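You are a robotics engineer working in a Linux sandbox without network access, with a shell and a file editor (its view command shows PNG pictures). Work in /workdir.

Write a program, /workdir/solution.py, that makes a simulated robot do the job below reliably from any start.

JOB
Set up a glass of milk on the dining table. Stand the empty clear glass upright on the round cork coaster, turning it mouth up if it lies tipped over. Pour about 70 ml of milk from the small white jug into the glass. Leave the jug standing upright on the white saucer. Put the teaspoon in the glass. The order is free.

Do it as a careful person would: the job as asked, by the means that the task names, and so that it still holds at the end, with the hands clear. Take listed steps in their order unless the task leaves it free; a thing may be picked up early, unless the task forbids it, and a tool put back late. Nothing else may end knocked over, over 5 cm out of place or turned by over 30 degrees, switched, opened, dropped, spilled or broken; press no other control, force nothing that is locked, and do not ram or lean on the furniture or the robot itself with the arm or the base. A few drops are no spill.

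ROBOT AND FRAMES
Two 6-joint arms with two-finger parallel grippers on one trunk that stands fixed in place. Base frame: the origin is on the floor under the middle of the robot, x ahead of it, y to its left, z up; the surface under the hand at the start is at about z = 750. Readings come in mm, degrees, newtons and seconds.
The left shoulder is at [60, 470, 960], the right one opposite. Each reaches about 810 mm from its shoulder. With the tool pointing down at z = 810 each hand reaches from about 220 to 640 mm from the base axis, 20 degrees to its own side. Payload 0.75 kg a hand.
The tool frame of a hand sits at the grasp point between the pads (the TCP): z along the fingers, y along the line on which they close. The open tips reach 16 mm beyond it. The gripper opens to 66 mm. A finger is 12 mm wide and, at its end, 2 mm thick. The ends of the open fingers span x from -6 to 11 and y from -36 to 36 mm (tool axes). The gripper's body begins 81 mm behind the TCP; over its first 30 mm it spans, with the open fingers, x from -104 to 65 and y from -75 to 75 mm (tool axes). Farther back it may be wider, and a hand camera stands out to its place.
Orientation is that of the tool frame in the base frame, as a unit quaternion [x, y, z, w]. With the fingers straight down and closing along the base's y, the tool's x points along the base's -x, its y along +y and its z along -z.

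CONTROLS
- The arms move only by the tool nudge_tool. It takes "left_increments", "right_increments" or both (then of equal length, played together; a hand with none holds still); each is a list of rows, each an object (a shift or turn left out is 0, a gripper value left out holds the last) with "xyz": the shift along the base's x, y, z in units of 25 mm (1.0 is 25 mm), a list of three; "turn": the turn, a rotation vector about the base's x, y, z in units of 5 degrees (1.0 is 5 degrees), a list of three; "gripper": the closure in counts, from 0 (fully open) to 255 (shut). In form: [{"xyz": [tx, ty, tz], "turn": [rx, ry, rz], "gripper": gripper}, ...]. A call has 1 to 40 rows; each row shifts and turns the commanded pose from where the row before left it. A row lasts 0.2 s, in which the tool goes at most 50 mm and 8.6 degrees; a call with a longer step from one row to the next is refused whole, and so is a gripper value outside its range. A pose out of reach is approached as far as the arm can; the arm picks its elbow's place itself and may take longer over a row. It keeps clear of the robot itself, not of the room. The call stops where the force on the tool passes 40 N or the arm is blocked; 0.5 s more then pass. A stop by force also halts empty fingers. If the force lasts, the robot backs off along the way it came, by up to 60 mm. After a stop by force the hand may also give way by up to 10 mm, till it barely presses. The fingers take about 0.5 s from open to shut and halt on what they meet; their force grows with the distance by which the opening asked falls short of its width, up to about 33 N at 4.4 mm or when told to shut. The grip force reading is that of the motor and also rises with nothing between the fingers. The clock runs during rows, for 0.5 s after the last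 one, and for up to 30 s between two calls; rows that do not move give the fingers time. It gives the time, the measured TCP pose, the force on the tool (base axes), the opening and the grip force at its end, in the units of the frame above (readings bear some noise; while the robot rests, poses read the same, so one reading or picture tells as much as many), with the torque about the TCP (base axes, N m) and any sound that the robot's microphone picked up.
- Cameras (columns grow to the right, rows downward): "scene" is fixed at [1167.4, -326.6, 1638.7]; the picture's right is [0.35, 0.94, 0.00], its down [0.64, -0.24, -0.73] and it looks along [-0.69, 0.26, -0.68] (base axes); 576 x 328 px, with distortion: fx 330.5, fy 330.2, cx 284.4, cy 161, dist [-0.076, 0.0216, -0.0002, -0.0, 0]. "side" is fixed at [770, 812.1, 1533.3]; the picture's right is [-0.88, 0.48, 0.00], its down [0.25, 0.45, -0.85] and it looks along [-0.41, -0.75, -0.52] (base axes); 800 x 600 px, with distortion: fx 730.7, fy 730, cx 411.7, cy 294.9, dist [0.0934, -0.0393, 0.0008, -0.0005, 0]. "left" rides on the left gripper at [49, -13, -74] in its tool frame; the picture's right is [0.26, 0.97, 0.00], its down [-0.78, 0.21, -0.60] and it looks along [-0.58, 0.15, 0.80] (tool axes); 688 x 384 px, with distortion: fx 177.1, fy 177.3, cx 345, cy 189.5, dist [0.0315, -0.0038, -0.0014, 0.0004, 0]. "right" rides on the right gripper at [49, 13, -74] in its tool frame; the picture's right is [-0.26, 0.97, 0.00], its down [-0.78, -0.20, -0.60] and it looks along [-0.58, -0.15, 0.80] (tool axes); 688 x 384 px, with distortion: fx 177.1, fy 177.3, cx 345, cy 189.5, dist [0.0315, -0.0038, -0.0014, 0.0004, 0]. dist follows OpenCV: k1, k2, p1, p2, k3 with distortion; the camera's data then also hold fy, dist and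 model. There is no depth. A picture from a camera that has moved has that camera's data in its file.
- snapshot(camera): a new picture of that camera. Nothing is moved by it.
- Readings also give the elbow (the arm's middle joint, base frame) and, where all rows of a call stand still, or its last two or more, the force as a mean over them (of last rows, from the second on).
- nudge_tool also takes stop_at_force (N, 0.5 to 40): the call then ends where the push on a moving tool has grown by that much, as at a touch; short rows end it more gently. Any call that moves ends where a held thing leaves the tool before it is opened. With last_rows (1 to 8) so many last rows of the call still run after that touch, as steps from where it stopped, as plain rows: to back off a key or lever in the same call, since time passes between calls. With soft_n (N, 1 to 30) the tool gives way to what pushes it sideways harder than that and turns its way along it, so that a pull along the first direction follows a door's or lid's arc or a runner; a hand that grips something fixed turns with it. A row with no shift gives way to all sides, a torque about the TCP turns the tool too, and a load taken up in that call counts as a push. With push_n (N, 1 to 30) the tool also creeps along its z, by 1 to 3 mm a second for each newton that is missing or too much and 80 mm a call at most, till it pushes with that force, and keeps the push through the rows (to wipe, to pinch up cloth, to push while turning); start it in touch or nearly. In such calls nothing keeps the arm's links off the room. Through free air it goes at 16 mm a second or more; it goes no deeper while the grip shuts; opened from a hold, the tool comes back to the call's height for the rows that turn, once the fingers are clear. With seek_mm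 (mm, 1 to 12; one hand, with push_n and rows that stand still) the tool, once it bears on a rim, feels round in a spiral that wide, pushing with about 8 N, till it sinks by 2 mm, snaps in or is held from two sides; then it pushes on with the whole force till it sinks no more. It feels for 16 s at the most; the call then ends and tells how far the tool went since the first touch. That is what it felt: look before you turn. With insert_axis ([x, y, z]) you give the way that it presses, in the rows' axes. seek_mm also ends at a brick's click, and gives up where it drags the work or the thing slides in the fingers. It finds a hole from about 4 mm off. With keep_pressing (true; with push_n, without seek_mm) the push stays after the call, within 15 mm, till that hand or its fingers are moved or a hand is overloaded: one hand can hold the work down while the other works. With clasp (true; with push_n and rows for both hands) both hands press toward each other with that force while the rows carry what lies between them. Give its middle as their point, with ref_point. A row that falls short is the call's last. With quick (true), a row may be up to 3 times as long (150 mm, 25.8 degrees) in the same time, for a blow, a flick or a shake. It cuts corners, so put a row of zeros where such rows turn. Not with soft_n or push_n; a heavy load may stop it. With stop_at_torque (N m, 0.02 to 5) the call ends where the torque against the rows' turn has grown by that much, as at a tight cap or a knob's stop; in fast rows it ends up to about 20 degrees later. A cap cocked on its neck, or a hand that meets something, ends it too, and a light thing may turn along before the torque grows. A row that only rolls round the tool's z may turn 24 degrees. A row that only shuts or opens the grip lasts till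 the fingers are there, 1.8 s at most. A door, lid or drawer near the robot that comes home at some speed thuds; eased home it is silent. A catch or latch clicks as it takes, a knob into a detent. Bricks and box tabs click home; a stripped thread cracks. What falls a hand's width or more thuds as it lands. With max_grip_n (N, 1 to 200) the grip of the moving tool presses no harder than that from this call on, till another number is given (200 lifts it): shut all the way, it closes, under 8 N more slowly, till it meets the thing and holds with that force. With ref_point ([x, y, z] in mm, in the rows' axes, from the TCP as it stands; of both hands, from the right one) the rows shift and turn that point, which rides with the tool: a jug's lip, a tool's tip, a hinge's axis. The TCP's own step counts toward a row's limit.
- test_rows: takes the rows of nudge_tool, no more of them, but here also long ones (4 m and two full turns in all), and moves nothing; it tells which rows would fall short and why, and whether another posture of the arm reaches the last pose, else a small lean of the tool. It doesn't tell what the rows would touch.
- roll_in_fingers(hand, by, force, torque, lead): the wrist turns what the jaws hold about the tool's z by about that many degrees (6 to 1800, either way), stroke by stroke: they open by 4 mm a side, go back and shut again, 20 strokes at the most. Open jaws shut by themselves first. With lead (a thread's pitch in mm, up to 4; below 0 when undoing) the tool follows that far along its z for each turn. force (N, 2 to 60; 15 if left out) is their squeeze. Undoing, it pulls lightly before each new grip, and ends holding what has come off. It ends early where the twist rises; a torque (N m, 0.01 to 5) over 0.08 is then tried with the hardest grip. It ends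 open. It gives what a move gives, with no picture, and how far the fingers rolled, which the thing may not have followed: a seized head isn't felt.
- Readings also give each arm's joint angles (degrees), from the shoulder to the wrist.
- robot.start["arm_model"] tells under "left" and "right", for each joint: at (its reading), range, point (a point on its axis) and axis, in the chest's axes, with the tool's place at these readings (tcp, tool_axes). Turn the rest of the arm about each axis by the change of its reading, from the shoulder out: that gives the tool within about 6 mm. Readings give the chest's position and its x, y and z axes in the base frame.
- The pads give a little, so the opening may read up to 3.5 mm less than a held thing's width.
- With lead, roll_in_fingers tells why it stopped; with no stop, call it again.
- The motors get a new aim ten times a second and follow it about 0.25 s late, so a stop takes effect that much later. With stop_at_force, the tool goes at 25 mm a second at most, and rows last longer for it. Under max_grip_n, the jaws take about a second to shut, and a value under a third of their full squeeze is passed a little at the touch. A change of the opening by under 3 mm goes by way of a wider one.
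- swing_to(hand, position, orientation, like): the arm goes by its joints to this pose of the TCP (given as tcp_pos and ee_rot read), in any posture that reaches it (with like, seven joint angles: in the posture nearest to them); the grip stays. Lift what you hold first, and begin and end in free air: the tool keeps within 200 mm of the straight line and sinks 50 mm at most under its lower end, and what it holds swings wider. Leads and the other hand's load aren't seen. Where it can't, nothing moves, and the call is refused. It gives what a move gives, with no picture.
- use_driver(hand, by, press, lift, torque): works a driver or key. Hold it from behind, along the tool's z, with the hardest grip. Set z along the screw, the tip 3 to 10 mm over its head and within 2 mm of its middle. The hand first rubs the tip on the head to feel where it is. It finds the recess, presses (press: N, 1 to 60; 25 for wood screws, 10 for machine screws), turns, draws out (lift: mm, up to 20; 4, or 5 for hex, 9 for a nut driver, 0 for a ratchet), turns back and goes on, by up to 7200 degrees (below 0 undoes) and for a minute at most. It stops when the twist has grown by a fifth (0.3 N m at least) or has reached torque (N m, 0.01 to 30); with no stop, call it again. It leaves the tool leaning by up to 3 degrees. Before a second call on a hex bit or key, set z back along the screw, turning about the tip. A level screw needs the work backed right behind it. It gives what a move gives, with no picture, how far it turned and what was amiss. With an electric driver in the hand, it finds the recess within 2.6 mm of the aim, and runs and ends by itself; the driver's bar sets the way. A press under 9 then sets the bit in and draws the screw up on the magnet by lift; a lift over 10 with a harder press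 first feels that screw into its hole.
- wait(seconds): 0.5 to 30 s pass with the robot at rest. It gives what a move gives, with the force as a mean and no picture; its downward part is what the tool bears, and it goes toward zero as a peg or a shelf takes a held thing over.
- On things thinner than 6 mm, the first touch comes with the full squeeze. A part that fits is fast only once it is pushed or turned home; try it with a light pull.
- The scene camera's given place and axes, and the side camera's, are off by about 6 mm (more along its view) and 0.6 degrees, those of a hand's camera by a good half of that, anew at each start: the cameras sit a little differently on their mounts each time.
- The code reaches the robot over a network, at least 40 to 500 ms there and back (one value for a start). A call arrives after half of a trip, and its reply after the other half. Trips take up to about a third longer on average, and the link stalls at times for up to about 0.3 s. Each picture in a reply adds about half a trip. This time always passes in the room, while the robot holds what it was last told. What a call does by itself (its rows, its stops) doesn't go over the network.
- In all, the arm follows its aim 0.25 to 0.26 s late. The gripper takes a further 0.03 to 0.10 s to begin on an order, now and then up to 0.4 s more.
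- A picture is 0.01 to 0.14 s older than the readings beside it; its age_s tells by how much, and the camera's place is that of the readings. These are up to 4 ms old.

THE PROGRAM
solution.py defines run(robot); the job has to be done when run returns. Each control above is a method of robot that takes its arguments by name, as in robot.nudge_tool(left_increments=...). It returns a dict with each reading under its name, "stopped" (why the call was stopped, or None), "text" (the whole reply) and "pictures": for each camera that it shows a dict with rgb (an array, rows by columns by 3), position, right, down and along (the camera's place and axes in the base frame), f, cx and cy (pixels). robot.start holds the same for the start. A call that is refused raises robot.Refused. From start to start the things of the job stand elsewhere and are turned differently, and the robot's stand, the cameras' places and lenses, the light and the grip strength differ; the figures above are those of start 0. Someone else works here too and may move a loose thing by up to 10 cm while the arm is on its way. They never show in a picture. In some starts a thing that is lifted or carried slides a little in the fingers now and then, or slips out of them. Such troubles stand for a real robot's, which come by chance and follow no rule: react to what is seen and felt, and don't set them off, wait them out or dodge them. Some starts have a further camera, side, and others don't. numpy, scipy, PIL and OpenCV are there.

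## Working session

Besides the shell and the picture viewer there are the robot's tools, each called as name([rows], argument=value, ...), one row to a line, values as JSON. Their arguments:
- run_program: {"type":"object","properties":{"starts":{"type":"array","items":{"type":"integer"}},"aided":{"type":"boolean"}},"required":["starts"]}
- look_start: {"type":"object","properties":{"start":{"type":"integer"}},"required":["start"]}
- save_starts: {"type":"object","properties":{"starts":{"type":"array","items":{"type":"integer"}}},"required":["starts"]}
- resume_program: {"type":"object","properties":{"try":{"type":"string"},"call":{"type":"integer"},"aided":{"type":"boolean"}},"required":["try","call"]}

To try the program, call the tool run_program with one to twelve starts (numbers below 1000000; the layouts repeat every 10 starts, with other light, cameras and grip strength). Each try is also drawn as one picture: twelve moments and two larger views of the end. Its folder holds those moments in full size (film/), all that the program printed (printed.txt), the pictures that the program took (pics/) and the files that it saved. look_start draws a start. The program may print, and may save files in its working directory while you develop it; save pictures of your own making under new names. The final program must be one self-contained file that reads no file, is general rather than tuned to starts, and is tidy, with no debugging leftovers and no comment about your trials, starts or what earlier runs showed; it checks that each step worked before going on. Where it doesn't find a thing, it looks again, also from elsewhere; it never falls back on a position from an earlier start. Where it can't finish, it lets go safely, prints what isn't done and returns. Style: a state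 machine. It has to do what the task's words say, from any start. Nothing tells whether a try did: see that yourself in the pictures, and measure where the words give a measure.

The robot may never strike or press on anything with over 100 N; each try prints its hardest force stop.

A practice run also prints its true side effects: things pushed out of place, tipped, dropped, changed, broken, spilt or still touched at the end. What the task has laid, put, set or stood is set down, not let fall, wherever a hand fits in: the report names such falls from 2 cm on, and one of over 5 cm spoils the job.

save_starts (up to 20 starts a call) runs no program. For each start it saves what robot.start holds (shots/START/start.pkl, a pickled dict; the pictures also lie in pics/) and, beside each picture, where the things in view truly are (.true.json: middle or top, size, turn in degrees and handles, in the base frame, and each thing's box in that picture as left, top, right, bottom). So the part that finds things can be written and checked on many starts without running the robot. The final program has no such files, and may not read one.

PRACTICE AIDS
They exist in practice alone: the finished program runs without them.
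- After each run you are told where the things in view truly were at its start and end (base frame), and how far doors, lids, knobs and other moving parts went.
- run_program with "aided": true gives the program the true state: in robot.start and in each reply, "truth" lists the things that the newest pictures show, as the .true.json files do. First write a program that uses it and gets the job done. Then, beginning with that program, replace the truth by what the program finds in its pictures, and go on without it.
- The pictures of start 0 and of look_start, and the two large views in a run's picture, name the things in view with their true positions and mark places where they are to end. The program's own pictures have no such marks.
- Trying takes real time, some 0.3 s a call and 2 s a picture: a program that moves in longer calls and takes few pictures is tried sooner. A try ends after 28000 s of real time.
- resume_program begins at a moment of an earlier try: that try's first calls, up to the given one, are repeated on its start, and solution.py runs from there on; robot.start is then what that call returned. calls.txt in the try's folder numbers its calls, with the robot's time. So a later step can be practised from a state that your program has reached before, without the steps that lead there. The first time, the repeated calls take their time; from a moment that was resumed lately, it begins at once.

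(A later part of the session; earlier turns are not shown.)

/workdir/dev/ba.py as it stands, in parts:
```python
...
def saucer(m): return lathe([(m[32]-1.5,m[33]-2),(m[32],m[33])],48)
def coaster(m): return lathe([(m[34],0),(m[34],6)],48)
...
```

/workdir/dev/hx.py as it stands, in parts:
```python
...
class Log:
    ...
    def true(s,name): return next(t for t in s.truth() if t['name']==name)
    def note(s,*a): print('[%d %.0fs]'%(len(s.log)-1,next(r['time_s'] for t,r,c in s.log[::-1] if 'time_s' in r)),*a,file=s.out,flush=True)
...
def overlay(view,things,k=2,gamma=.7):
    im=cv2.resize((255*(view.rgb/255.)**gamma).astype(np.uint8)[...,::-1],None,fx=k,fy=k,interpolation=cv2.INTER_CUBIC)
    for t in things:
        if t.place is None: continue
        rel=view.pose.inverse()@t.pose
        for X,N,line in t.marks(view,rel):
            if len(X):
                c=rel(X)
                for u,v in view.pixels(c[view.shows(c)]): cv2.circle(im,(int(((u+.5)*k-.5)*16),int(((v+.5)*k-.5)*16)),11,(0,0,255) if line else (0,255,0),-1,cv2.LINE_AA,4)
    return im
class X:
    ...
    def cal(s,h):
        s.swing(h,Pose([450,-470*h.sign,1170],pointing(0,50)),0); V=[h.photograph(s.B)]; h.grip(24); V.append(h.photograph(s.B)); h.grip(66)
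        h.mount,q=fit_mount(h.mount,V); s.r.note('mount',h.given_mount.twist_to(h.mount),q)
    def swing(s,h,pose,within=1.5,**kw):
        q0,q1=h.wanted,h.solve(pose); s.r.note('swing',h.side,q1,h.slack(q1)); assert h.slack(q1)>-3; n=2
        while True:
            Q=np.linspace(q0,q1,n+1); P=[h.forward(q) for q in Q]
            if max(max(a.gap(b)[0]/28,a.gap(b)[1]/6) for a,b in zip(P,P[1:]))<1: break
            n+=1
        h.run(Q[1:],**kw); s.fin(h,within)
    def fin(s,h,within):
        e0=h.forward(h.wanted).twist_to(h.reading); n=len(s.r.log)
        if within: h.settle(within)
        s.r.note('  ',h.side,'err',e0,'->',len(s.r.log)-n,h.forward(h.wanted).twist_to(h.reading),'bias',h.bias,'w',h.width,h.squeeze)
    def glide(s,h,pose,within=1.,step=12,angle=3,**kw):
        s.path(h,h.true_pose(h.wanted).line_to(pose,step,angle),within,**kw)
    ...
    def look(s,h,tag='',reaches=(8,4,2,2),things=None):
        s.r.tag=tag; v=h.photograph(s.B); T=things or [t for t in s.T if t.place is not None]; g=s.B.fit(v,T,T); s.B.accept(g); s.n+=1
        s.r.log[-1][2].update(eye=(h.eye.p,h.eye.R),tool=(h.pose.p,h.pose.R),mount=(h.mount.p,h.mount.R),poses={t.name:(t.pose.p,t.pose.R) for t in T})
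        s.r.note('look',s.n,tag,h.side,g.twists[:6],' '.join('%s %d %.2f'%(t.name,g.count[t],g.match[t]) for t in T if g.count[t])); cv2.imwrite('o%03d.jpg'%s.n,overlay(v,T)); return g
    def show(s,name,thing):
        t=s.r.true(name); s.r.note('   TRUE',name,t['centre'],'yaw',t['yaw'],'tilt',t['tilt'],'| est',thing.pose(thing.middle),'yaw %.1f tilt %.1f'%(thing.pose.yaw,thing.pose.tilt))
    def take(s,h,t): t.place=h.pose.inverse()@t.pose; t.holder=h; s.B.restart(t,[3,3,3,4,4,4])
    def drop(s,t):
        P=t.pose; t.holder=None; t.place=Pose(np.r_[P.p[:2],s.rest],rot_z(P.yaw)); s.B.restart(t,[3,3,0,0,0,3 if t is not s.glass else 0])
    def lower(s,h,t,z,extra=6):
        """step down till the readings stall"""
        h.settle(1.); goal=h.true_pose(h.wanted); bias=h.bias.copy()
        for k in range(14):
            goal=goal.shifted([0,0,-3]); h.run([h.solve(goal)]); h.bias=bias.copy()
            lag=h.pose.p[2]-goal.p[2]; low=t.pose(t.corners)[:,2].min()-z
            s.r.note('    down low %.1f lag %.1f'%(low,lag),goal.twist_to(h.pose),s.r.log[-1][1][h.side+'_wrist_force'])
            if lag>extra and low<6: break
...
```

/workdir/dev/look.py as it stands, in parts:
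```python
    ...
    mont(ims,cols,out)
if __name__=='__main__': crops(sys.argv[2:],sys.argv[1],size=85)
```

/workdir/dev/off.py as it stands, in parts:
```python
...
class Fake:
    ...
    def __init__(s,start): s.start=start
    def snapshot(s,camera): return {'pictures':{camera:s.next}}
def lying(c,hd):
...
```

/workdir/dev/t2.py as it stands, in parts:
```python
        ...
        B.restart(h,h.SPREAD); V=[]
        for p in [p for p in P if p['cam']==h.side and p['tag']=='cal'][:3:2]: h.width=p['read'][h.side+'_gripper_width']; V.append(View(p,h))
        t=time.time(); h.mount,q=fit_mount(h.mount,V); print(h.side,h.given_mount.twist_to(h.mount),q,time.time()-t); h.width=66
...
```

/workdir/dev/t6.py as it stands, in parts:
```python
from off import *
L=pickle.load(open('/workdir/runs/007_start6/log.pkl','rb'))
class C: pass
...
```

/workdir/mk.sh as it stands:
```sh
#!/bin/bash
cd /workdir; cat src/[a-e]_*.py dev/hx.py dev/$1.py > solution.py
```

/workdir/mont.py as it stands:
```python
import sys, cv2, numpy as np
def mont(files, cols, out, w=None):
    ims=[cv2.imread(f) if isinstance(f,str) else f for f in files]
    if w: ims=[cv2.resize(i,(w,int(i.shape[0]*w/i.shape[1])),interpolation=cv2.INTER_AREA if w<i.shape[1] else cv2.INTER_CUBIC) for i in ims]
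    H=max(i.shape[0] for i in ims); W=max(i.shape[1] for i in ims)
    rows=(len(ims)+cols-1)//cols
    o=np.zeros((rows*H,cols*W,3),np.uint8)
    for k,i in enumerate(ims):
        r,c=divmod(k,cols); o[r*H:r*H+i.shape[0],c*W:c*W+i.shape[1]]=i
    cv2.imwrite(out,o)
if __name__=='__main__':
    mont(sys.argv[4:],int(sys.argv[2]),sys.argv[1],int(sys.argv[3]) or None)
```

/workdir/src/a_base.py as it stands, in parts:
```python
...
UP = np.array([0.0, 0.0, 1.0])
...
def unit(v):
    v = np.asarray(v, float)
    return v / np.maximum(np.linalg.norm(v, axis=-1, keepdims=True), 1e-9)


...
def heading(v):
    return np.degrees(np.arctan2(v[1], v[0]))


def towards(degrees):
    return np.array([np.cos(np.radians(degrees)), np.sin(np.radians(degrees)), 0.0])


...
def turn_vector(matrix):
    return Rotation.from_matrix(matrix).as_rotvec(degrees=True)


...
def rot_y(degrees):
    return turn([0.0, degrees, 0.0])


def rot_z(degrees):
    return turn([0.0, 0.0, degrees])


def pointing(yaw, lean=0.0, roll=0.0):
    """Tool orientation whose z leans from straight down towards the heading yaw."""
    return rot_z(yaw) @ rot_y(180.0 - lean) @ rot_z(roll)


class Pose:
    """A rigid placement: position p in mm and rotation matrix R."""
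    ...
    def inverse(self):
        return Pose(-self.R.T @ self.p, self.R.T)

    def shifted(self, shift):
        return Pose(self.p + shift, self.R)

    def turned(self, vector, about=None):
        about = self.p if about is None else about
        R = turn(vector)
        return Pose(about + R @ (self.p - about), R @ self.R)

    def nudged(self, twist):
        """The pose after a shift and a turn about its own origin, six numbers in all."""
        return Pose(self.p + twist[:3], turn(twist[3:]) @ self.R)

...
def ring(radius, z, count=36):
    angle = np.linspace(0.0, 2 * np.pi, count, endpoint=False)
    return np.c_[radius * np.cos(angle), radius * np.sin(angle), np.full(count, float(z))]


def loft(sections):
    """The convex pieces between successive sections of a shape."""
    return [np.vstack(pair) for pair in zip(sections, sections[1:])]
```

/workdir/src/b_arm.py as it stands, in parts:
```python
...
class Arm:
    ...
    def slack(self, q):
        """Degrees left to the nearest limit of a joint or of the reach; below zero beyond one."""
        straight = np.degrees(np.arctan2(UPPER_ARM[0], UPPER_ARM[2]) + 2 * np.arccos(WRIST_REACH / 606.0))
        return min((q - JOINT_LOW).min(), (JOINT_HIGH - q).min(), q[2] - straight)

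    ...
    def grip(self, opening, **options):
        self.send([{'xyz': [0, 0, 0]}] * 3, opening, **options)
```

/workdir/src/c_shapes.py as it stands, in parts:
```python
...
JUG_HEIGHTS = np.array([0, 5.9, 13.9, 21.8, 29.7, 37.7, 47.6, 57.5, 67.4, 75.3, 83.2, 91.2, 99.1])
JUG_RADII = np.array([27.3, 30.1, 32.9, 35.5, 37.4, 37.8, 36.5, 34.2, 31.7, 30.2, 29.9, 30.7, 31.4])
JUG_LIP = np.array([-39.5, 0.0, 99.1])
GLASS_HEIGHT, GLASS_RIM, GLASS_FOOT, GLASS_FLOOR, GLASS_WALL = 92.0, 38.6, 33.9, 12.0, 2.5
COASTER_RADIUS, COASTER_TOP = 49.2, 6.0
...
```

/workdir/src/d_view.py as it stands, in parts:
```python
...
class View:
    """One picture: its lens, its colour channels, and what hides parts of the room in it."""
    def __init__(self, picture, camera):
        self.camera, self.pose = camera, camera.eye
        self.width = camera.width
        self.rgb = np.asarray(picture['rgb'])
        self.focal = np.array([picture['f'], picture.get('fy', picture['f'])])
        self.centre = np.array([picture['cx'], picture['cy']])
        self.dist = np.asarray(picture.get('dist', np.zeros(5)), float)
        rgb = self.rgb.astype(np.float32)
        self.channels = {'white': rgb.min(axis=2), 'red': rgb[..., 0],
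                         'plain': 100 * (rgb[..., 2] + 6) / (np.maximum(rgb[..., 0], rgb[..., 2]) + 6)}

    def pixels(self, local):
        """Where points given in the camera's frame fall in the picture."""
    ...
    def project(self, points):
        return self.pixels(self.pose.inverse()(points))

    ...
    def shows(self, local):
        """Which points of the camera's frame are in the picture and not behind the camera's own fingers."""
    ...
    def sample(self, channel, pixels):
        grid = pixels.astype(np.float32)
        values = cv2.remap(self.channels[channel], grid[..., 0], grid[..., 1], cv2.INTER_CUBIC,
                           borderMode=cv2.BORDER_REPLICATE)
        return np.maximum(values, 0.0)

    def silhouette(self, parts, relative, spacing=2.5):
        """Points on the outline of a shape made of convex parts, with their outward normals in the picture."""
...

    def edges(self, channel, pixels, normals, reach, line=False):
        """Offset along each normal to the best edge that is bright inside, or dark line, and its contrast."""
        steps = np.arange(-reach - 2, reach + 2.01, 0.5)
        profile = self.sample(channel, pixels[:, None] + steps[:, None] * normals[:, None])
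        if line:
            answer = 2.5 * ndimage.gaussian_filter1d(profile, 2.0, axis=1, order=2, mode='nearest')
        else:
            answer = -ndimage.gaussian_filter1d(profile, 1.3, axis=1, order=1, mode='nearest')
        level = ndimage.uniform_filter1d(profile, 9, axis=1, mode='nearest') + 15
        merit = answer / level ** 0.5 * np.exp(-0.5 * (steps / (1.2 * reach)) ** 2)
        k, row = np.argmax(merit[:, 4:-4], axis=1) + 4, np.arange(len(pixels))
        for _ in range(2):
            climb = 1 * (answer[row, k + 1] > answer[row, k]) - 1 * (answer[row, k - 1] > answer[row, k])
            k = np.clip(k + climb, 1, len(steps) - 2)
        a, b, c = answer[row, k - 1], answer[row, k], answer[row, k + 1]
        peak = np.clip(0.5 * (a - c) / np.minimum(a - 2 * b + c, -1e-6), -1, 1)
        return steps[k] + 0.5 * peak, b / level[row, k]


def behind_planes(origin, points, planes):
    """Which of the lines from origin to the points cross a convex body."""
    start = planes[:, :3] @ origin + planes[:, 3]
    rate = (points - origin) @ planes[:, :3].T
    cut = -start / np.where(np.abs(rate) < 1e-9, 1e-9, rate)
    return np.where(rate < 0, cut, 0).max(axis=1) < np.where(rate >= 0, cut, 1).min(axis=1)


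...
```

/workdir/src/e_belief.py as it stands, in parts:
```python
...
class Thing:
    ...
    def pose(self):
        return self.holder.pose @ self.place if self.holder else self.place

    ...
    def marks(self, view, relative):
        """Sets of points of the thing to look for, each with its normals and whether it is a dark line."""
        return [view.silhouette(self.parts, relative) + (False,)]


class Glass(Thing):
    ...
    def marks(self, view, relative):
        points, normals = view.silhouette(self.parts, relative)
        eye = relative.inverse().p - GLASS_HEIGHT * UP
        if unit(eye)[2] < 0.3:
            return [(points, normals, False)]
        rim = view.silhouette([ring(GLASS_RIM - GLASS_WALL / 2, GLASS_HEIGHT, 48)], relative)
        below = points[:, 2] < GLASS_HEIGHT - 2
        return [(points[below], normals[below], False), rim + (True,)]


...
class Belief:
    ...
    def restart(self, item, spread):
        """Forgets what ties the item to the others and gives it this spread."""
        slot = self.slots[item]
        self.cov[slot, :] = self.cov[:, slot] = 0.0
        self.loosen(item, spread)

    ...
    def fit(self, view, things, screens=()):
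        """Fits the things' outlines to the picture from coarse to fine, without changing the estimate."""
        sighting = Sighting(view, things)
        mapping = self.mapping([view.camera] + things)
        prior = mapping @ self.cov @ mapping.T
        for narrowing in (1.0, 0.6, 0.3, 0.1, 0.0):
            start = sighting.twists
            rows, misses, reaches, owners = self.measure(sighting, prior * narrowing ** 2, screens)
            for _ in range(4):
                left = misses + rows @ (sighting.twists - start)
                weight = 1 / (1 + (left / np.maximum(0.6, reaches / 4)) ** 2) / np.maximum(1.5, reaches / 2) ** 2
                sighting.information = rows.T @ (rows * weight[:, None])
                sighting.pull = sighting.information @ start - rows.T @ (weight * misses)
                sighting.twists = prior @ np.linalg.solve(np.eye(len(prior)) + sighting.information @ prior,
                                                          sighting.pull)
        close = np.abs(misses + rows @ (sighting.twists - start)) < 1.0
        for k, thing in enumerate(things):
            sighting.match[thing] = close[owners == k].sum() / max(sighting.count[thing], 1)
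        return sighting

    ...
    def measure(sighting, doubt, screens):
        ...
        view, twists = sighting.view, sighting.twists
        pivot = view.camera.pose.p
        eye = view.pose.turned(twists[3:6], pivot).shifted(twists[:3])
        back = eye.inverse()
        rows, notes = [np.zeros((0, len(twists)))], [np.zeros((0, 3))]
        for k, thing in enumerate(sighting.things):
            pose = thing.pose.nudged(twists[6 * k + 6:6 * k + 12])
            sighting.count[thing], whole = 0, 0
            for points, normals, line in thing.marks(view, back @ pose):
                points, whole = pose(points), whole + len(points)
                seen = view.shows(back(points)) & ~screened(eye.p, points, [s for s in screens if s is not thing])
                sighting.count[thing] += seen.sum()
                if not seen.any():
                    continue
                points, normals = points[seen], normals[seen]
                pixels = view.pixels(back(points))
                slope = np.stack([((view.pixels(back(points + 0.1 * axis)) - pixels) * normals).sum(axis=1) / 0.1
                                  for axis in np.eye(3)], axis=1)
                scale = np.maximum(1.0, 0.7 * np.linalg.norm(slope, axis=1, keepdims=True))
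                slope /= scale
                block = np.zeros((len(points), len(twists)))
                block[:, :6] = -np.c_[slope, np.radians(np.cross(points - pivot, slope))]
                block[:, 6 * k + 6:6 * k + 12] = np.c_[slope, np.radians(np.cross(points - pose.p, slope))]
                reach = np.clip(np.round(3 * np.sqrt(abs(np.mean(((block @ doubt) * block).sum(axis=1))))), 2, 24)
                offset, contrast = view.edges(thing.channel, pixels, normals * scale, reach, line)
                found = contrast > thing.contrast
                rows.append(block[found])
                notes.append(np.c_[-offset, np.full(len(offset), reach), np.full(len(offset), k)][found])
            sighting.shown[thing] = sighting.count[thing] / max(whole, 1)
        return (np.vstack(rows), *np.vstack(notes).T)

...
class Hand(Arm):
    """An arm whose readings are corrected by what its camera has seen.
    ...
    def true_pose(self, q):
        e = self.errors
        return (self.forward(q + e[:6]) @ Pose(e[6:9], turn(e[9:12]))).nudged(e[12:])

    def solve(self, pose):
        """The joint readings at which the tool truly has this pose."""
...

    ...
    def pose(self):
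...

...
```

View /workdir/viz/a.png

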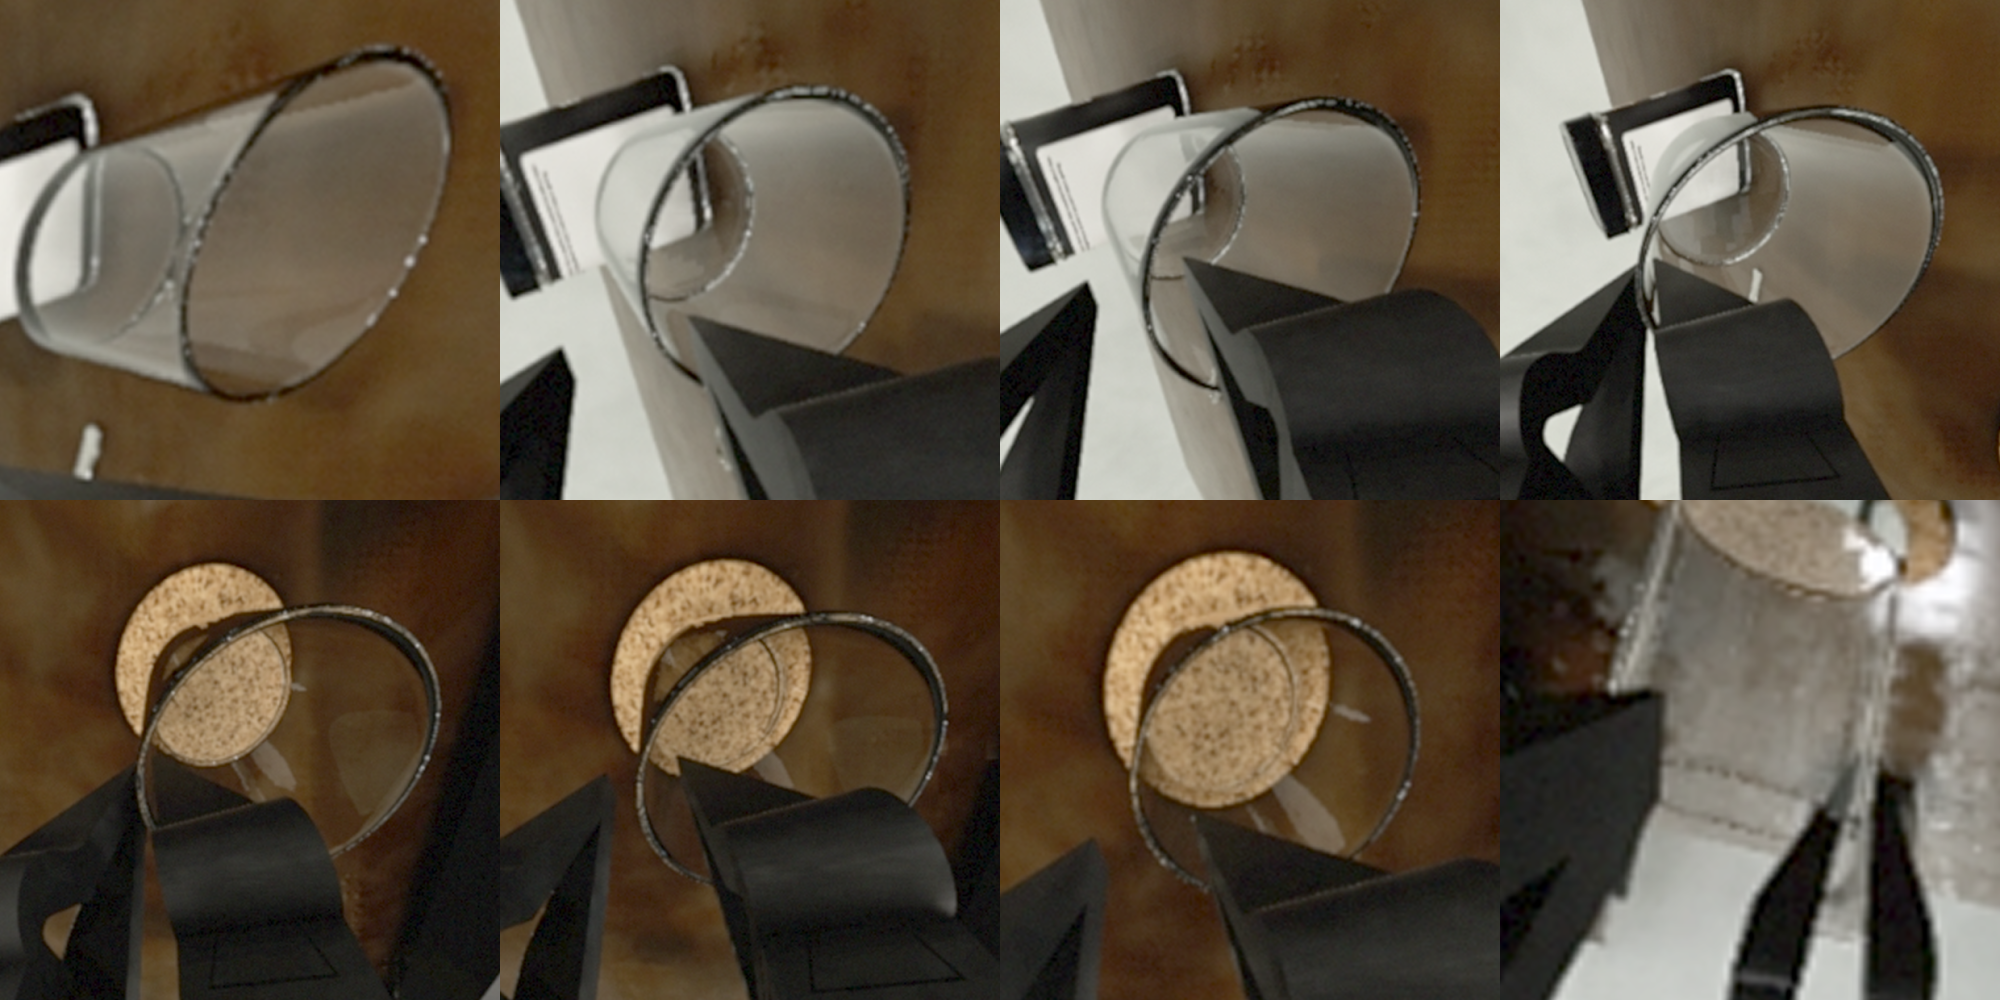

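```bash
cd /workdir/dev; python t2.py >/dev/null; cat > t7.py <<'E'
from off import *
class C: pass
V=[]
O=pickle.load(open('t2.pkl','rb')); fin={o[0]:o[1] for o in O if len(o)==2}
for o in O:
    if len(o)==2: continue
    run,p,m,e,t,q=o
    if sum(q[k][0]*q[k][1] for k in('jug','saucer','coaster'))<120: continue
    c=C(); c.eye=Pose(*e); c.mount=Pose(*m); c.width=66; V.append((run,View(p,c),Pose(*fin[run]['glass'])))
L=pickle.load(open('/workdir/runs/007_start6/log.pkl','rb')); n=0
for t,r,c in L:
    if 'time_s' in r: w={s:r[s+'_gripper_width'] for s in('left','right')}
    if c and 'eye' in c:
        n+=1
        if n in (30,31,32,34,38,40,42,44,46,47): side=c['kw']['camera']; k=C(); k.eye=Pose(*c['eye']); k.mount=Pose(*c['mount']); k.width=w[side]; V.append(('n%d'%n,View(r['pictures'][side],k),Pose(*c['poses']['glass'])))
for r,v,G in V:
    f=v.rgb.astype(np.float32); v.channels['open']=cv2.morphologyEx(f[...,0],cv2.MORPH_OPEN,np.ones((2,2),np.uint8),anchor=(0,0)) if 0 else ndimage.grey_opening(f[...,0],size=(2,2))
    v.channels['warm']=np.maximum(f[...,0]-.7*f[...,2],0); v.channels['mix']=np.minimum(f[...,0],f[...,0]-f[...,2]*.5+10); v.channels['open3']=ndimage.grey_opening(f[...,0],size=(3,3))
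    v.channels['wo']=ndimage.grey_opening(np.maximum(f[...,0]-.6*f[...,2],0),size=(2,2))
def marks(v,G,r,z,ch,reach):
    rel=v.pose.inverse()@G; X,N=v.silhouette([ring(r,z,60)],rel); ok=v.shows(rel(X)); X,N=X[ok],N[ok]
    if len(X)<15: return
    sc=np.maximum(1,.7*177/rel(X)[:,2:]*np.linalg.norm(rel(X),axis=1,keepdims=True)/rel(X)[:,2:]); uv=v.pixels(rel(X)); off,c=v.edges(ch,uv,N*sc,reach,True); return X,N/sc,uv+off[:,None]*N*sc,c
def fit(v,G,r,z,ch,sig):
    d=np.zeros(6)
    for reach in (7,4,2,2):
        M=marks(v,G.nudged(d),r,z,ch,reach)
        if M is None: return
        X,N,U,c=M; ok=c>.03
        f=lambda d: np.r_[((v.project(G.nudged(d)(X))-U)*N).sum(1)[ok],d/sig*1.5]
        R=least_squares(f,d,loss='cauchy',f_scale=max(.6,reach/4)); d=R.x
    return d,(np.abs(R.fun[:-6])<1).sum()/len(X),np.median(c)
if __name__=='__main__':
  W=[x for x in V if unit((x[2].inverse()@x[1].pose).p-92*UP)[2]>.3]
  for ch in ('white','red','open','open3','warm','wo'):
    R=[fit(v,G,38,92,ch,np.array([3,3,3,1,1,1.])) for r,v,G in W]; print(ch,np.array([r[1] for r in R if r]),np.mean([r[1] for r in R if r]))
  for ch in ('red','warm'):
    R=[fit(v,G,31.5,12,ch,np.array([3,3,3,1,1,1.])) for r,v,G in W]; print('floor',ch,np.array([r[1] for r in R if r]),np.mean([r[1] for r in R if r]))
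E
python t7.py
```

```text
white [0.97 0.91 0.95 0.9  0.88 0.88 0.89 1.   0.94 0.94 0.92 0.87 0.96 0.97 0.98 0.7  0.91 0.87 0.9  0.93 0.92 0.96 0.82 0.84 0.76 0.75 1.   0.91 0.96 0.95 0.92 0.89 0.78 0.94 0.71 0.76 0.61] 0.8849245109367074
red [0.76 0.82 0.92 0.92 0.9  0.86 0.8  0.96 0.97 0.98 0.73 0.87 0.96 0.86 0.85 0.78 0.89 0.81 0.75 0.82 0.87 0.93 0.82 0.56 0.55 0.54 0.87 0.9  0.98 0.97 0.95 0.93 0.86 0.75 0.77 0.77 0.79] 0.8380506349246561
open [0.79 0.76 0.92 0.9  0.84 0.88 0.77 0.96 0.92 0.98 0.64 0.84 0.96 0.86 0.83 0.67 0.78 0.74 0.75 0.82 0.84 0.82 0.85 0.56 0.55 0.39 0.74 0.9  0.99 0.99 0.96 0.94 0.82 0.75 0.77 0.77 0.82] 0.8130791935048958
open3 [0.72 0.67 0.84 0.83 0.78 0.84 0.77 0.96 0.89 1.   0.64 0.87 0.96 0.83 0.8  0.67 0.7  0.72 0.7  0.8  0.76 0.71 0.82 0.5  0.47 0.29 0.57 0.91 0.99 1.   0.95 0.96 0.84 0.79 0.83 0.77 0.83] 0.7831001010519009
warm [0.48 0.39 0.54 0.68 0.69 0.58 0.54 0.71 0.6  0.81 0.52 0.67 0.82 0.66 0.71 0.33 0.57 0.67 0.37 0.59 0.57 0.46 0.24 0.47 0.34 0.11 0.38 0.92 0.99 1.   0.96 0.94 0.87 0.86 0.84 0.8  0.84] 0.6361582100352198
wo [0.52 0.36 0.54 0.7  0.67 0.6  0.51 0.75 0.69 0.87 0.52 0.71 0.84 0.77 0.73 0.38 0.57 0.74 0.42 0.68 0.62 0.54 0.39 0.5  0.37 0.18 0.33 0.91 0.99 1.   0.95 0.94 0.86 0.83 0.84 0.78 0.85] 0.6611567819612209
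floor red [0.72 0.76 0.78 0.91 0.76 0.77 0.88 0.84 0.89 0.73 0.72 0.88 0.92 0.4  0.68 0.58 0.77 0.69 0.64 0.65 0.66 0.6  0.5  0.65 0.62 0.8  0.74 0.74] 0.7237886502942222
floor warm [0.3  0.42 0.7  0.85 0.72 0.6  0.85 0.78 0.77 0.73 0.63 0.87 0.81 0.4  0.56 0.43 0.61 0.4  0.69 0.42 0.61 0.58 0.47 0.59 0.6  0.79 0.64 0.67] 0.6257681009361665
```

```bash
cd /workdir; python - <<'E'
s=open('src/d_view.py').read()
a=s.index("    def edges("); b=s.index("def behind_planes")
s=s[:a]+'''    def edges(self, channel, pixels, normals, reach):
        """Offset along each normal to the best edge that is bright inside, and its contrast.

        The channel 'line' stands for a thin dark line in place of an edge."""
        steps = np.arange(-reach - 2, reach + 2.01, 0.5)
        probes = pixels[:, None] + steps[:, None] * normals[:, None]
        if channel == 'line':
            profile = np.stack([self.sample('white', probes), self.sample('warm', probes)])
            answer = 2.5 * ndimage.gaussian_filter1d(profile, 2.0, order=2, mode='nearest')
        else:
            profile = self.sample(channel, probes)[None]
            answer = -ndimage.gaussian_filter1d(profile, 1.3, order=1, mode='nearest')
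        level = ndimage.uniform_filter1d(profile, 9, mode='nearest') + 15
        merit = (answer / level ** 0.5).max(axis=0) * np.exp(-0.5 * (steps / (1.2 * reach)) ** 2)
        k, row = np.argmax(merit[:, 4:-4], axis=1) + 4, np.arange(len(pixels))
        layer = np.argmax((answer / level ** 0.5)[:, row, k], axis=0)
        answer, level = answer[layer, row], level[layer, row]
        for _ in range(2):
            climb = 1 * (answer[row, k + 1] > answer[row, k]) - 1 * (answer[row, k - 1] > answer[row, k])
            k = np.clip(k + climb, 1, len(steps) - 2)
        a, b, c = answer[row, k - 1], answer[row, k], answer[row, k + 1]
        peak = np.clip(0.5 * (a - c) / np.minimum(a - 2 * b + c, -1e-6), -1, 1)
        return steps[k] + 0.5 * peak, b / level[row, k]


'''+s[b:]
s=s.replace("""'red': rgb[..., 0],
""","""'red': rgb[..., 0], 'warm': rgb[..., 0] - 0.6 * rgb[..., 2],
""")
open('src/d_view.py','w').write(s)
s=open('src/e_belief.py').read()
s=s.replace("each with its normals and whether it is a dark line","each with its normals and the channel that shows it").replace("relative) + (False,)]","relative) + (self.channel,)]").replace("[(points, normals, False)]","[(points, normals, 'white')]").replace("normals[below], False), rim + (True,)]","normals[below], 'white'), rim + ('line',)]")
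s=s.replace("for points, normals, line in thing.marks","for points, normals, channel in thing.marks").replace("view.edges(thing.channel, pixels, normals * scale, reach, line)","view.edges(channel, pixels, normals * scale, reach)")
s=s.replace("for narrowing in (1.0, 0.6, 0.3, 0.1, 0.0):","for narrowing in (1.0, 0.6, 0.3, 0.1, 0.0):").replace(", 2, 24)",", 3, 24)")
open('src/e_belief.py','w').write(s)
for f in('dev/hx.py','dev/off.py'):
    s=open(f).read().replace("if line else","if line=='line' else"); open(f,'w').write(s)
E
cd dev; cat > t8.py <<'E'
from t7 import *
keys=sorted({r for r,v,G in V}); NP=8
m0=np.array([38,92,31.5,12,33.9,38.6,3.0,0]); sig=np.array([2,1,2,3,2,2,.7,2])
def pose(G,key,x):
    d=x[NP+6*keys.index(key):][:6]
    if key[0]!='n':
        R=rot_z(heading(G.R[:,2]))@rot_y(90-x[6]); G=Pose([G.p[0],G.p[1],788+x[7]-46*R[2,2]],R); d=d*[1,1,0,0,0,1]
    return G.nudged(d)
x=np.r_[m0,np.zeros(6*len(keys))]; x0=x.copy(); S=np.r_[sig,[3,3,3,2,2,2]*len(keys)]
for reach in (5,4,3,3,3):
    M=[]
    for key,v,G in V:
        rel=v.pose.inverse()@pose(G,key,x); top=unit(rel.inverse().p-92*UP)[2]>.3
        for kind,parts in enumerate(([ring(x[0],x[1],60)],[ring(x[2],x[3],60)],loft([ring(x[4],0,60),ring(x[5],x[1],60)]))):
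            if kind<2 and not top: continue
            X,N=v.silhouette(parts,rel); ok=v.shows(rel(X))
            if kind==2 and top: ok&=X[:,2]<x[1]-3
            if kind==2 and key[0]=='n' and int(key[1:])>38: continue
            X,N=X[ok],N[ok]
            if len(X)<10: continue
            c=rel(X); sc=np.maximum(1,.7*177*np.linalg.norm(c,axis=1,keepdims=True)/c[:,2:]**2); uv=v.pixels(c); off,cc=v.edges('white' if kind==2 else 'line',uv,N*sc,reach); ok=cc>.035
            M.append((key,v,G,kind,unit(X[ok]*[1,1,0]),X[ok,2]/x[1],(N/sc)[ok],(uv+off[:,None]*N*sc)[ok]))
    def f(y):
        o=[]
        for key,v,G,kind,D,t,N,U in M:
            X=D*y[0]+y[1]*UP if kind==0 else D*y[2]+y[3]*UP if kind==1 else D*(y[4]+t*(y[5]-y[4]))[:,None]+(t*y[1])[:,None]*UP
            o.append(((v.project(pose(G,key,y)(X))-U)*N).sum(1))
        return np.concatenate(o+[(y-x0)/S*.7])
    r=least_squares(f,x,loss='cauchy',f_scale=max(.6,reach/5),max_nfev=6); x=r.x; print(x[:NP],np.mean(np.abs(r.fun)<1))
for k,d in zip(keys,x[NP:].reshape(-1,6)): print(k,d)
E
python t8.py
```

```text
[38.69 92.18 33.61  6.95 33.92 37.71  3.47 -1.8 ] 0.6374803972817564
[39.34 92.53 34.73  5.69 34.12 37.83  3.48 -2.04] 0.6716840344783224
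[39.22 92.61 34.88  5.53 34.2  37.81  3.54 -2.01] 0.6780181794904622
[39.3  92.63 34.97  5.36 34.25 37.74  3.53 -2.01] 0.6867007672634271
[39.49 92.69 35.27  5.1  34.19 37.78  3.44 -2.04] 0.691618682021753
005_start1 [ 0.97 -2.11 -0.    0.    0.   -0.66]
005_start24 [-0.62 -0.35  0.   -0.   -0.   -0.56]
005_start36 [-0.76 -3.03  0.    0.    0.   -1.31]
n30 [ 1.98  2.13 -1.12 -0.42  1.28  1.16]
n31 [ -1.88  -0.31   2.22 -16.42   0.86   2.36]
n32 [1.74 3.22 1.78 0.32 0.14 1.75]
n34 [ -0.89  -1.48   0.57 -34.11   2.25   2.23]
n38 [ 0.47 -0.04  3.18 -0.3  -0.84 -1.3 ]
n40 [-2.    4.04 -4.01  0.45  0.9   1.01]
n42 [-2.76  4.53 -2.25  1.11  2.33  0.36]
n44 [-3.31  3.54 -4.93  0.13  1.66 -0.43]
n46 [ 0.4   6.23 -0.99  1.51 -0.45 -0.04]
n47 [ 0.99  5.9  -2.19  1.54 -0.38  0.13]
```

```bash
cd /workdir; sed -i 's/92.0, 38.6, 33.9, 12.0, 2.5/92.0, 38.6, 34.1, 12.0, 2.5/' src/c_shapes.py; sed -i 's|ring(GLASS_RIM - GLASS_WALL / 2, GLASS_HEIGHT, 48)|ring(GLASS_RIM, GLASS_HEIGHT, 48)|' src/e_belief.py; cd dev; python - <<'E'
from off import *
h=Hand(Fake(pickle.load(open('/workdir/shots/1/start.pkl','rb'))),'right')
for side in (1,-1):
  Rm=pointing(side*90,0); G=Pose([52,0,85]-3*Rm[:,0],Rm)
  for sp in (-210,-180,-160,-140,-100,-80,-60,-30):
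    o=[]
    for tilt in (0,45,65,85):
        R=rot_z(sp+180)@rot_y(-tilt); J=Pose(np.array([338,3,868.])-R@JUG_LIP,R); q=h.solve(J@G); o.append('%s %3d'%(q.round().astype(int),h.slack(q)))
    print(side,sp,' | '.join(o))
E
```

```text
1 -210 [ 50  49  52   0  79 -10]  17 | [ 66  47  54 -45  87  12]  18 | [ 73  52  51 -63  96  17]  13 | [ 77  60  46 -80 105  18]   6
1 -180 [ 52  70  11   0  99 -38] -18 | [ 66  39  69 -48  61  -4]  27 | [ 73  37  79 -73  65  19]  28 | [ 78  41  84 -93  77  35]  25
1 -160 [ 54  70  11   0  99 -56] -18 | [ 65  35  76 -46  44 -18]  29 | [ 70  30  91 -86  44  21]  30 | [  75   32  101 -112   62   47]  33
1 -140 [ 57  70  11   0  98 -73] -18 | [ 63  32  81 -34  29 -43]  14 | [  66   26   99 -108   24   31]  10 | [  69   27  112 -141   50   65]  24
1 -100 [  63   70   11    0   98 -107] -18 | [  57   32   81   35   29 -138]  14 | [ 54  26 100 108  25 148]  10 | [ 51  27 112 141  50 115]  25
1 -80 [  65   70   11    0   99 -125] -18 | [  55   34   77   47   44 -163]   3 | [ 49  30  92  86  45 158]   7 | [ 44  32 102 111  62 133]  33
1 -60 [  67   65   20    0   94 -143]  -9 | [  53   38   71   48   61 -177] -11 | [ 47  37  80  73  65 161]   5 | [ 41  40  85  92  78 145]  21
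1 -30 [  69   47   56    0   77 -171]  -4 | [ 53  46  56  45  87 166]   0 | [ 46  51  53  62  96 161]   4 | [ 42  59  48  80 106 161]   5
-1 -210 [ 50  47  55   0  77 170]  -4 | [  67   45   57  -45   86 -167]   0 | [  73   50   54  -62   95 -161]   4 | [  78   58   50  -80  105 -160]   5
-1 -180 [ 52  67  17   0  96 142] -12 | [ 66  38  71 -48  60 177] -10 | [  73   36   81  -74   64 -161]   5 | [  78   40   86  -93   77 -144]  21
-1 -160 [ 54  70  11   0  99 124] -18 | [ 64  34  77 -46  43 162]   4 | [  70   30   93  -87   44 -158]   7 | [  75   32  102 -113   62 -132]  34
-1 -140 [ 57  70  11   0  98 107] -18 | [ 62  32  81 -34  28 137]  14 | [  65   26  100 -110   24 -148]  10 | [  68   27  112 -142   50 -114]  23
-1 -100 [62 70 11  0 98 72] -18 | [56 32 80 35 29 41]  15 | [ 53  26  99 107  25 -30]  11 | [ 50  27 111 140  50 -64]  26
-1 -80 [65 70 11  0 99 55] -18 | [54 35 76 46 44 17]  30 | [ 49  31  91  85  45 -21]  31 | [ 44  33 100 111  62 -47]  33
-1 -60 [67 70 11  0 99 37] -18 | [53 39 69 48 61  3]  26 | [ 46  38  78  73  66 -19]  28 | [ 41  41  84  92  78 -34]  24
-1 -30 [69 49 53  0 78  9]  17 | [ 53  47  53  45  88 -13]  18 | [ 46  53  50  62  97 -17]  13 | [ 42  61  44  80 106 -17]   5
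```

```bash
cd /workdir/dev; python - <<'E'
from off import *
g=np.stack(np.meshgrid(np.arange(-40,40,1.)+.5,np.arange(-40,40,1.)+.5,np.arange(5,99,1.)+.5,indexing='ij'),-1).reshape(-1,3)
g=g[np.hypot(g[:,0],g[:,1])<np.interp(g[:,2],JUG_HEIGHTS,JUG_RADII)-3.4]
for lip in ([-37,0,99],[-28,0,99]):
  print([(t,int(((g-lip)@rot_y(-t).T)[:,2].__lt__(0).sum()/1000)) for t in range(30,100,5)])
print([(z,int((g[:,2]<z).sum()/1000)) for z in range(30,100,10)])
E
cat > e5.py <<'E'
def experiment(x):
    L,R=x.L,x.R
    for h in (L,R):
        x.cal(h)
    for p,Rm in (([380,-330,1050],pointing(-60,10)),([380,-200,1000],pointing(0,0)),([400,-250,980],pointing(40,30,90))):
        x.swing(R,Pose(p,Rm),0); x.look(R,'survey')
    for p,Rm in (([380,200,1050],pointing(-60,0)),([380,100,1000],pointing(-40,10)),([400,150,980],pointing(-60,30,-90))):
        x.swing(L,Pose(p,Rm),0); x.look(L,'survey')
    x.swing(L,Pose([400,230,900],pointing(-90,50,0)),0); x.look(L)
    def grasp(back=0,pitch=20):
        G=x.glass.pose; hd=heading(-G.R[:,2]); wall=G([-GLASS_RIM+2,0,92-22]); Rm=pointing(hd,90-pitch,-90)
        return Pose(wall-(16+back)*Rm[:,2]-3*Rm[:,0],Rm)
    x.swing(R,grasp(70).shifted([0,0,110])); x.look(R,'pre'); x.glide(R,grasp(70)); x.look(R,'pre'); R.grip(30)
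    x.glide(R,grasp(40)); x.look(R,'pre'); x.glide(R,grasp(20),step=6); x.glide(R,grasp(0),step=6); x.look(R,'at'); x.show('tumbler',x.glass)
    R.grip(0); x.fin(R,0); x.take(R,x.glass); x.B.restart(x.glass,[3,3,3,8,8,8]); x.look(R,'held'); x.show('tumbler',x.glass); x.r.note(x.glass.place.p,x.glass.place.R)
    x.glide(R,R.true_pose(R.wanted).shifted([-10,0,40]),step=6); x.B.restart(x.glass,[4,4,4,8,8,8]); x.look(R,'held'); x.show('tumbler',x.glass); x.r.note(x.glass.place.p,x.glass.place.R.round(3).tolist())
    def upright(p,hd):
        G=x.glass.pose; ax=G.R[:,2]; v=np.cross(ax,UP); v=unit(v)*np.degrees(np.arccos(ax[2])); T=R.pose.turned(v); T=T.turned([0,0,hd]); return T.shifted(p-(T@x.glass.place).p)
    x.glide(R,upright(np.array([400,-60,800.]),0),step=10,angle=4); x.B.restart(x.glass,[3,3,3,3,3,3]); x.look(R,'held'); x.show('tumbler',x.glass); x.r.note(x.glass.place.p,x.glass.place.R.round(3).tolist())
    x.glide(R,upright(x.coaster.pose.p+[0,0,30],0),step=10); x.look(R,'held'); x.show('tumbler',x.glass)
    x.glide(R,upright(x.coaster.pose.p+[0,0,16],0),step=4); x.lower(R,x.glass,756); x.look(R,'down'); x.show('tumbler',x.glass)
    x.rest=756; x.drop(x.glass); R.grip(24); x.fin(R,0); x.look(R,'open'); x.show('tumbler',x.glass); R.wanted=R.q
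    x.glide(R,R.pose.shifted([0,0,45]),3,step=6); x.look(R); R.grip(66)
    x.glide(R,R.pose.shifted([-30,-60,50]),0); x.look(R,'up')
    c=x.glass.pose.p
    for h,hd,lean,d in ((R,60,15,170),(R,20,30,150),(R,90,40,140),(L,-60,10,230),(L,-100,35,150),(L,-30,45,130),(L,-70,55,130)):
        if h is L and lean==10: x.swing(R,Pose([350,-300,1000],pointing(0,0)),0)
        Rm=pointing(hd,lean); x.swing(h,Pose(c+[0,0,70]-d*Rm[:,2]-20*Rm[:,0],Rm),0); x.look(h,'up')
    def jg(up=0):
        J=x.jug.pose; Rm=pointing(J.yaw+90,0); return Pose(J([52,0,69+16+up])-3*Rm[:,0],Rm)
    x.swing(R,jg(90)); x.look(R,'jug'); x.glide(R,jg(45)); x.look(R,'jug'); x.glide(R,jg(25),step=6); x.look(R,'jug'); x.glide(R,jg(0),step=6); x.look(R,'jug'); x.show('milk jug',x.jug)
    home=x.jug.pose
    def held(s=2): x.B.restart(x.jug,[s,s,s,s,s,s]); x.look(R,'held'); x.show('milk jug',x.jug); x.r.note(x.jug.place.p,turn_vector(x.jug.place.R@g0.R.T))
    R.grip(0); x.fin(R,0); x.take(R,x.jug); g0=x.jug.place; held(3)
    x.glide(R,R.true_pose(R.wanted).shifted([0,0,25]),step=5); held(3)
    def carry(J,**kw): x.glide(R,J@x.jug.place.inverse(),**kw)
    def pour(tilt,back=14,up=22):
        Rm=rot_z(10)@rot_y(-tilt); return Pose(x.glass.pose([0,0,92+up])+back*towards(10)-Rm@JUG_LIP,Rm)
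    J=Pose([400,-170,790],rot_z(10)); x.swing(R,J@x.jug.place.inverse()); held()
    carry(pour(25,70,25).shifted([-20,-70,0]),step=8,angle=2); held()
    carry(pour(35,50,35),step=8,angle=2); held(); x.look(L,'pour')
    carry(pour(40,14,35),step=5,angle=2); held(); x.look(L,'pour')
    for t in range(44,80,3):
        carry(pour(t,14,max(22,35-(t-40)*.7)),step=3,angle=1,within=2.5); x.r.note('tilt',t,x.r.wait(seconds=2)['text'][-150:].split('\n')[-1]); x.look(L,'pour'); held(1); x.r.note(x.r.true('tumbler'),x.r.true('milk jug'))
    carry(pour(40,14,35),step=5,angle=3); x.look(L,'pour')
    carry(pour(35,50,35),step=8,angle=2); carry(pour(25,70,25).shifted([-20,-70,0]),step=8,angle=2); carry(J); held()
    S=Pose(x.saucer.pose.p+[0,0,35],rot_z(-100)); x.swing(R,Pose([400,-240,790],rot_z(-100))@x.jug.place.inverse()); carry(S); held()
    carry(Pose(x.saucer.pose.p+[0,0,14],rot_z(-100)),step=4); x.lower(R,x.jug,756,12); x.look(R,'down'); x.show('milk jug',x.jug)
    x.rest=756; x.drop(x.jug); R.grip(66); x.fin(R,0); x.look(R,'open'); x.show('milk jug',x.jug); R.wanted=R.q
    x.glide(R,jg(60),step=6); x.look(R); x.show('milk jug',x.jug); x.look(L,'pour')
E
../mk.sh e5
```

```text
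[(30, 219), (35, 207), (40, 192), (45, 174), (50, 150), (55, 124), (60, 96), (65, 69), (70, 45), (75, 25), (80, 10), (85, 1), (90, 0), (95, 0)]
[(30, 232), (35, 223), (40, 212), (45, 200), (50, 181), (55, 160), (60, 135), (65, 108), (70, 81), (75, 57), (80, 36), (85, 18), (90, 5), (95, 0)]
[(30, 73), (40, 110), (50, 145), (60, 176), (70, 202), (80, 225), (90, 248)]
```

run_program(starts=[6], aided=true)

```text
start 6: the program ran to its end; ended at 142 s after 105 calls; force stops 0; side effects: milk jug is still touched; picture: runs/008_start6/film.png
truly, at the start (base frame, mm): tumbler middle [479.0, -86.0, 788.0], turned 82.0 degrees; coaster top [338.0, 3.0, 756.0], turned -60.0 degrees; milk jug middle [362.0, -296.0, 800.0], turned 108.0 degrees; saucer top [543.0, -270.0, 756.0], turned -91.0 degrees; teaspoon middle [578.0, 70.0, 757.0], turned 74.0 degrees; lid middle [600.0, -100.0, 857.0], turned 0.0 degrees
truly, at the end (base frame, mm): tumbler middle [337.0, 4.0, 802.0], turned 20.0 degrees; coaster top [338.0, 4.0, 756.0], turned -60.0 degrees; milk jug middle [363.0, -292.0, 797.0], turned 122.0 degrees; saucer top [543.0, -270.0, 756.0], turned -91.0 degrees; teaspoon middle [578.0, 70.0, 757.0], turned 74.0 degrees; coaster middle [338.0, 4.0, 753.0], turned -60.0 degrees; saucer middle [543.0, -270.0, 760.0], turned -91.0 degrees; lid middle [600.0, -100.0, 857.0], turned 0.0 degrees; tea tin middle [600.0, -100.0, 806.0], turned 0.0 degrees

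    try: experiment(x)
         ~~~~~~~~~~^^^
  File "solution.py", line 817, in experiment
    R.grip(0); x.fin(R,0); x.take(R,x.jug); g0=x.jug.place; held(3)
    ~~~~~~^^^
  File "solution.py", line 251, in grip
    self.send([{'xyz': [0, 0, 0]}] * 3, opening, **options)
    ~~~~~~~~~^^^^^^^^^^^^^^^^^^^^^^^^^^^^^^^^^^^^^^^^^^^^^^
  File "solution.py", line 234, in send
    raise Setback(f'the {self.side} arm was stopped: {reply["stopped"]}')
<run_path>.Setback: the right arm was stopped: stopped in row 3 (right hand): the held thing left the tool; the commanded pose is now the measured one
```

```bash
cd /workdir; d=$(ls -d runs/* | tail -1); echo $d; awk '/look [0-9]+ jug/{f=1} f' $d/notes.txt | grep -v -E "look .* (held|pour)|swing" | cut -c1-170 | head -90
```

```text
runs/008_start6
[94 132s] look 27 jug right [-0.1  0.4  0.  -0.4  0.2  0. ] coaster 122 0.59 jug 229 0.93 glass 191 0.37
[96 134s]    right err [-0.8 -0.7  2.5  0.1 -0.  -0.2] -> 1 [ 0.9  0.3  0.1  0.4 -0.5 -0.1] bias [-0.3 -0.2  0.2  0.4 -1.8 -0.6] w 65.9 0.0
[97 134s] look 28 jug right [-0.6 -0.1 -1.  -0.2 -0.2  0.2] coaster 148 0.49 jug 262 0.95 glass 122 0.25
[99 137s]    right err [-0.5 -0.1  1.1 -0.4  0.1  0.1] -> 1 [ 0.4 -0.2 -0.3  0.1  0.3 -0.2] bias [-0.3 -0.2  0.6  0.5 -2.5 -0.7] w 65.9 0.1
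[100 137s] look 29 jug right [-0.3  0.3 -0.6 -0.2  0.   0.2] coaster 127 0.70 jug 304 0.96 glass 97 0.41
[103 140s]    right err [-1.  -1.6 -1.4 -0.3  0.2  0.2] -> 2 [ 0.5 -0.5  0.1  0.   0.1  0.1] bias [-0.2 -0.5  0.2  0.4 -2.6 -0.1] w 65.9 0.1
[104 140s] look 30 jug right [ 0.  -0.1  0.2 -0.2  0.   0.1] coaster 104 0.68 jug 360 0.95 glass 73 0.37
[104 140s]    TRUE milk jug [362.0, -296.0, 800.0] yaw 108.0 tilt 0 | est [ 367.2 -295.8  799.5] yaw 108.4 tilt 0.0
[105 142s] Traceback (most recent call last):
  File "solution.py", line 781, in run
    try: experiment(x)
         ~~~~~~~~~~^^^
  File "solution.py", line 817, in experiment
    R.grip(0); x.fin(R,0); x.take(R,x.jug); g0=x.jug.place; held(3)
    ~~~~~~^^^
  File "solution.py", line 251, in grip
    self.send([{'xyz': [0, 0, 0]}] * 3, opening, **options)
    ~~~~~~~~~^^^^^^^^^^^^^^^^^^^^^^^^^^^^^^^^^^^^^^^^^^^^^^
  File "solution.py", line 234, in send
    raise Setback(f'the {self.side} arm was stopped: {reply["stopped"]}')
<run_path>.Setback: the right arm was stopped: stopped in row 3 (right hand): the held thing left the tool; the commanded pose is now the measured one
```

```bash
cd /workdir; d=runs/008_start6; python mont.py viz/a.png 2 900 $d/o028.jpg $d/o030.jpg $(ls $d/film/* | tail -2); ls $d/film; python - <<'E'
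import pickle
L=pickle.load(open('/workdir/runs/008_start6/log.pkl','rb')); r=L[-1][1]; print({k:v for k,v in r.items() if k.startswith('right')}); print([t for t in r['truth'] if 'jug' in t['name']])
E
```

```text
00_0s.png
01_11s.png
02_22s.png
03_36s.png
04_48s.png
05_59s.png
06_67s.png
07_78s.png
08_92s.png
09_110s.png
10_130s.png
11_142s.png
{'right_tcp_pos': [353.2, -269.8, 840.6], 'right_ee_rot': [0.99, 0.143, -0.009, -0.001], 'right_wrist_force': [0.4, -0.3, 4.5], 'right_mean force': [0.76, 1.27, -7.33], 'right_ft_torque': [-0.4, -0.16, 0.03], 'right_gripper_width': 10.7, 'right_grasp_force': 33.1, 'right_joint angles': [34.0, 14.2, 0.0, 116.6, 0.7, 50.1, -162.9], 'right_elbow': [168.9, -398.2, 1235.4], "right joints allow a turn about the tool's z of": [330.0, -10.0]}
[{'name': 'milk jug', 'centre': [363.0, -292.0, 797.0], 'size': [115.0, 75.0, 100.0], 'yaw': 122.0, 'tilt': 29, 'foot_top_z': [724.0, 871.0], 'handles': [[336.0, -246.0, 784.0]]}]
```

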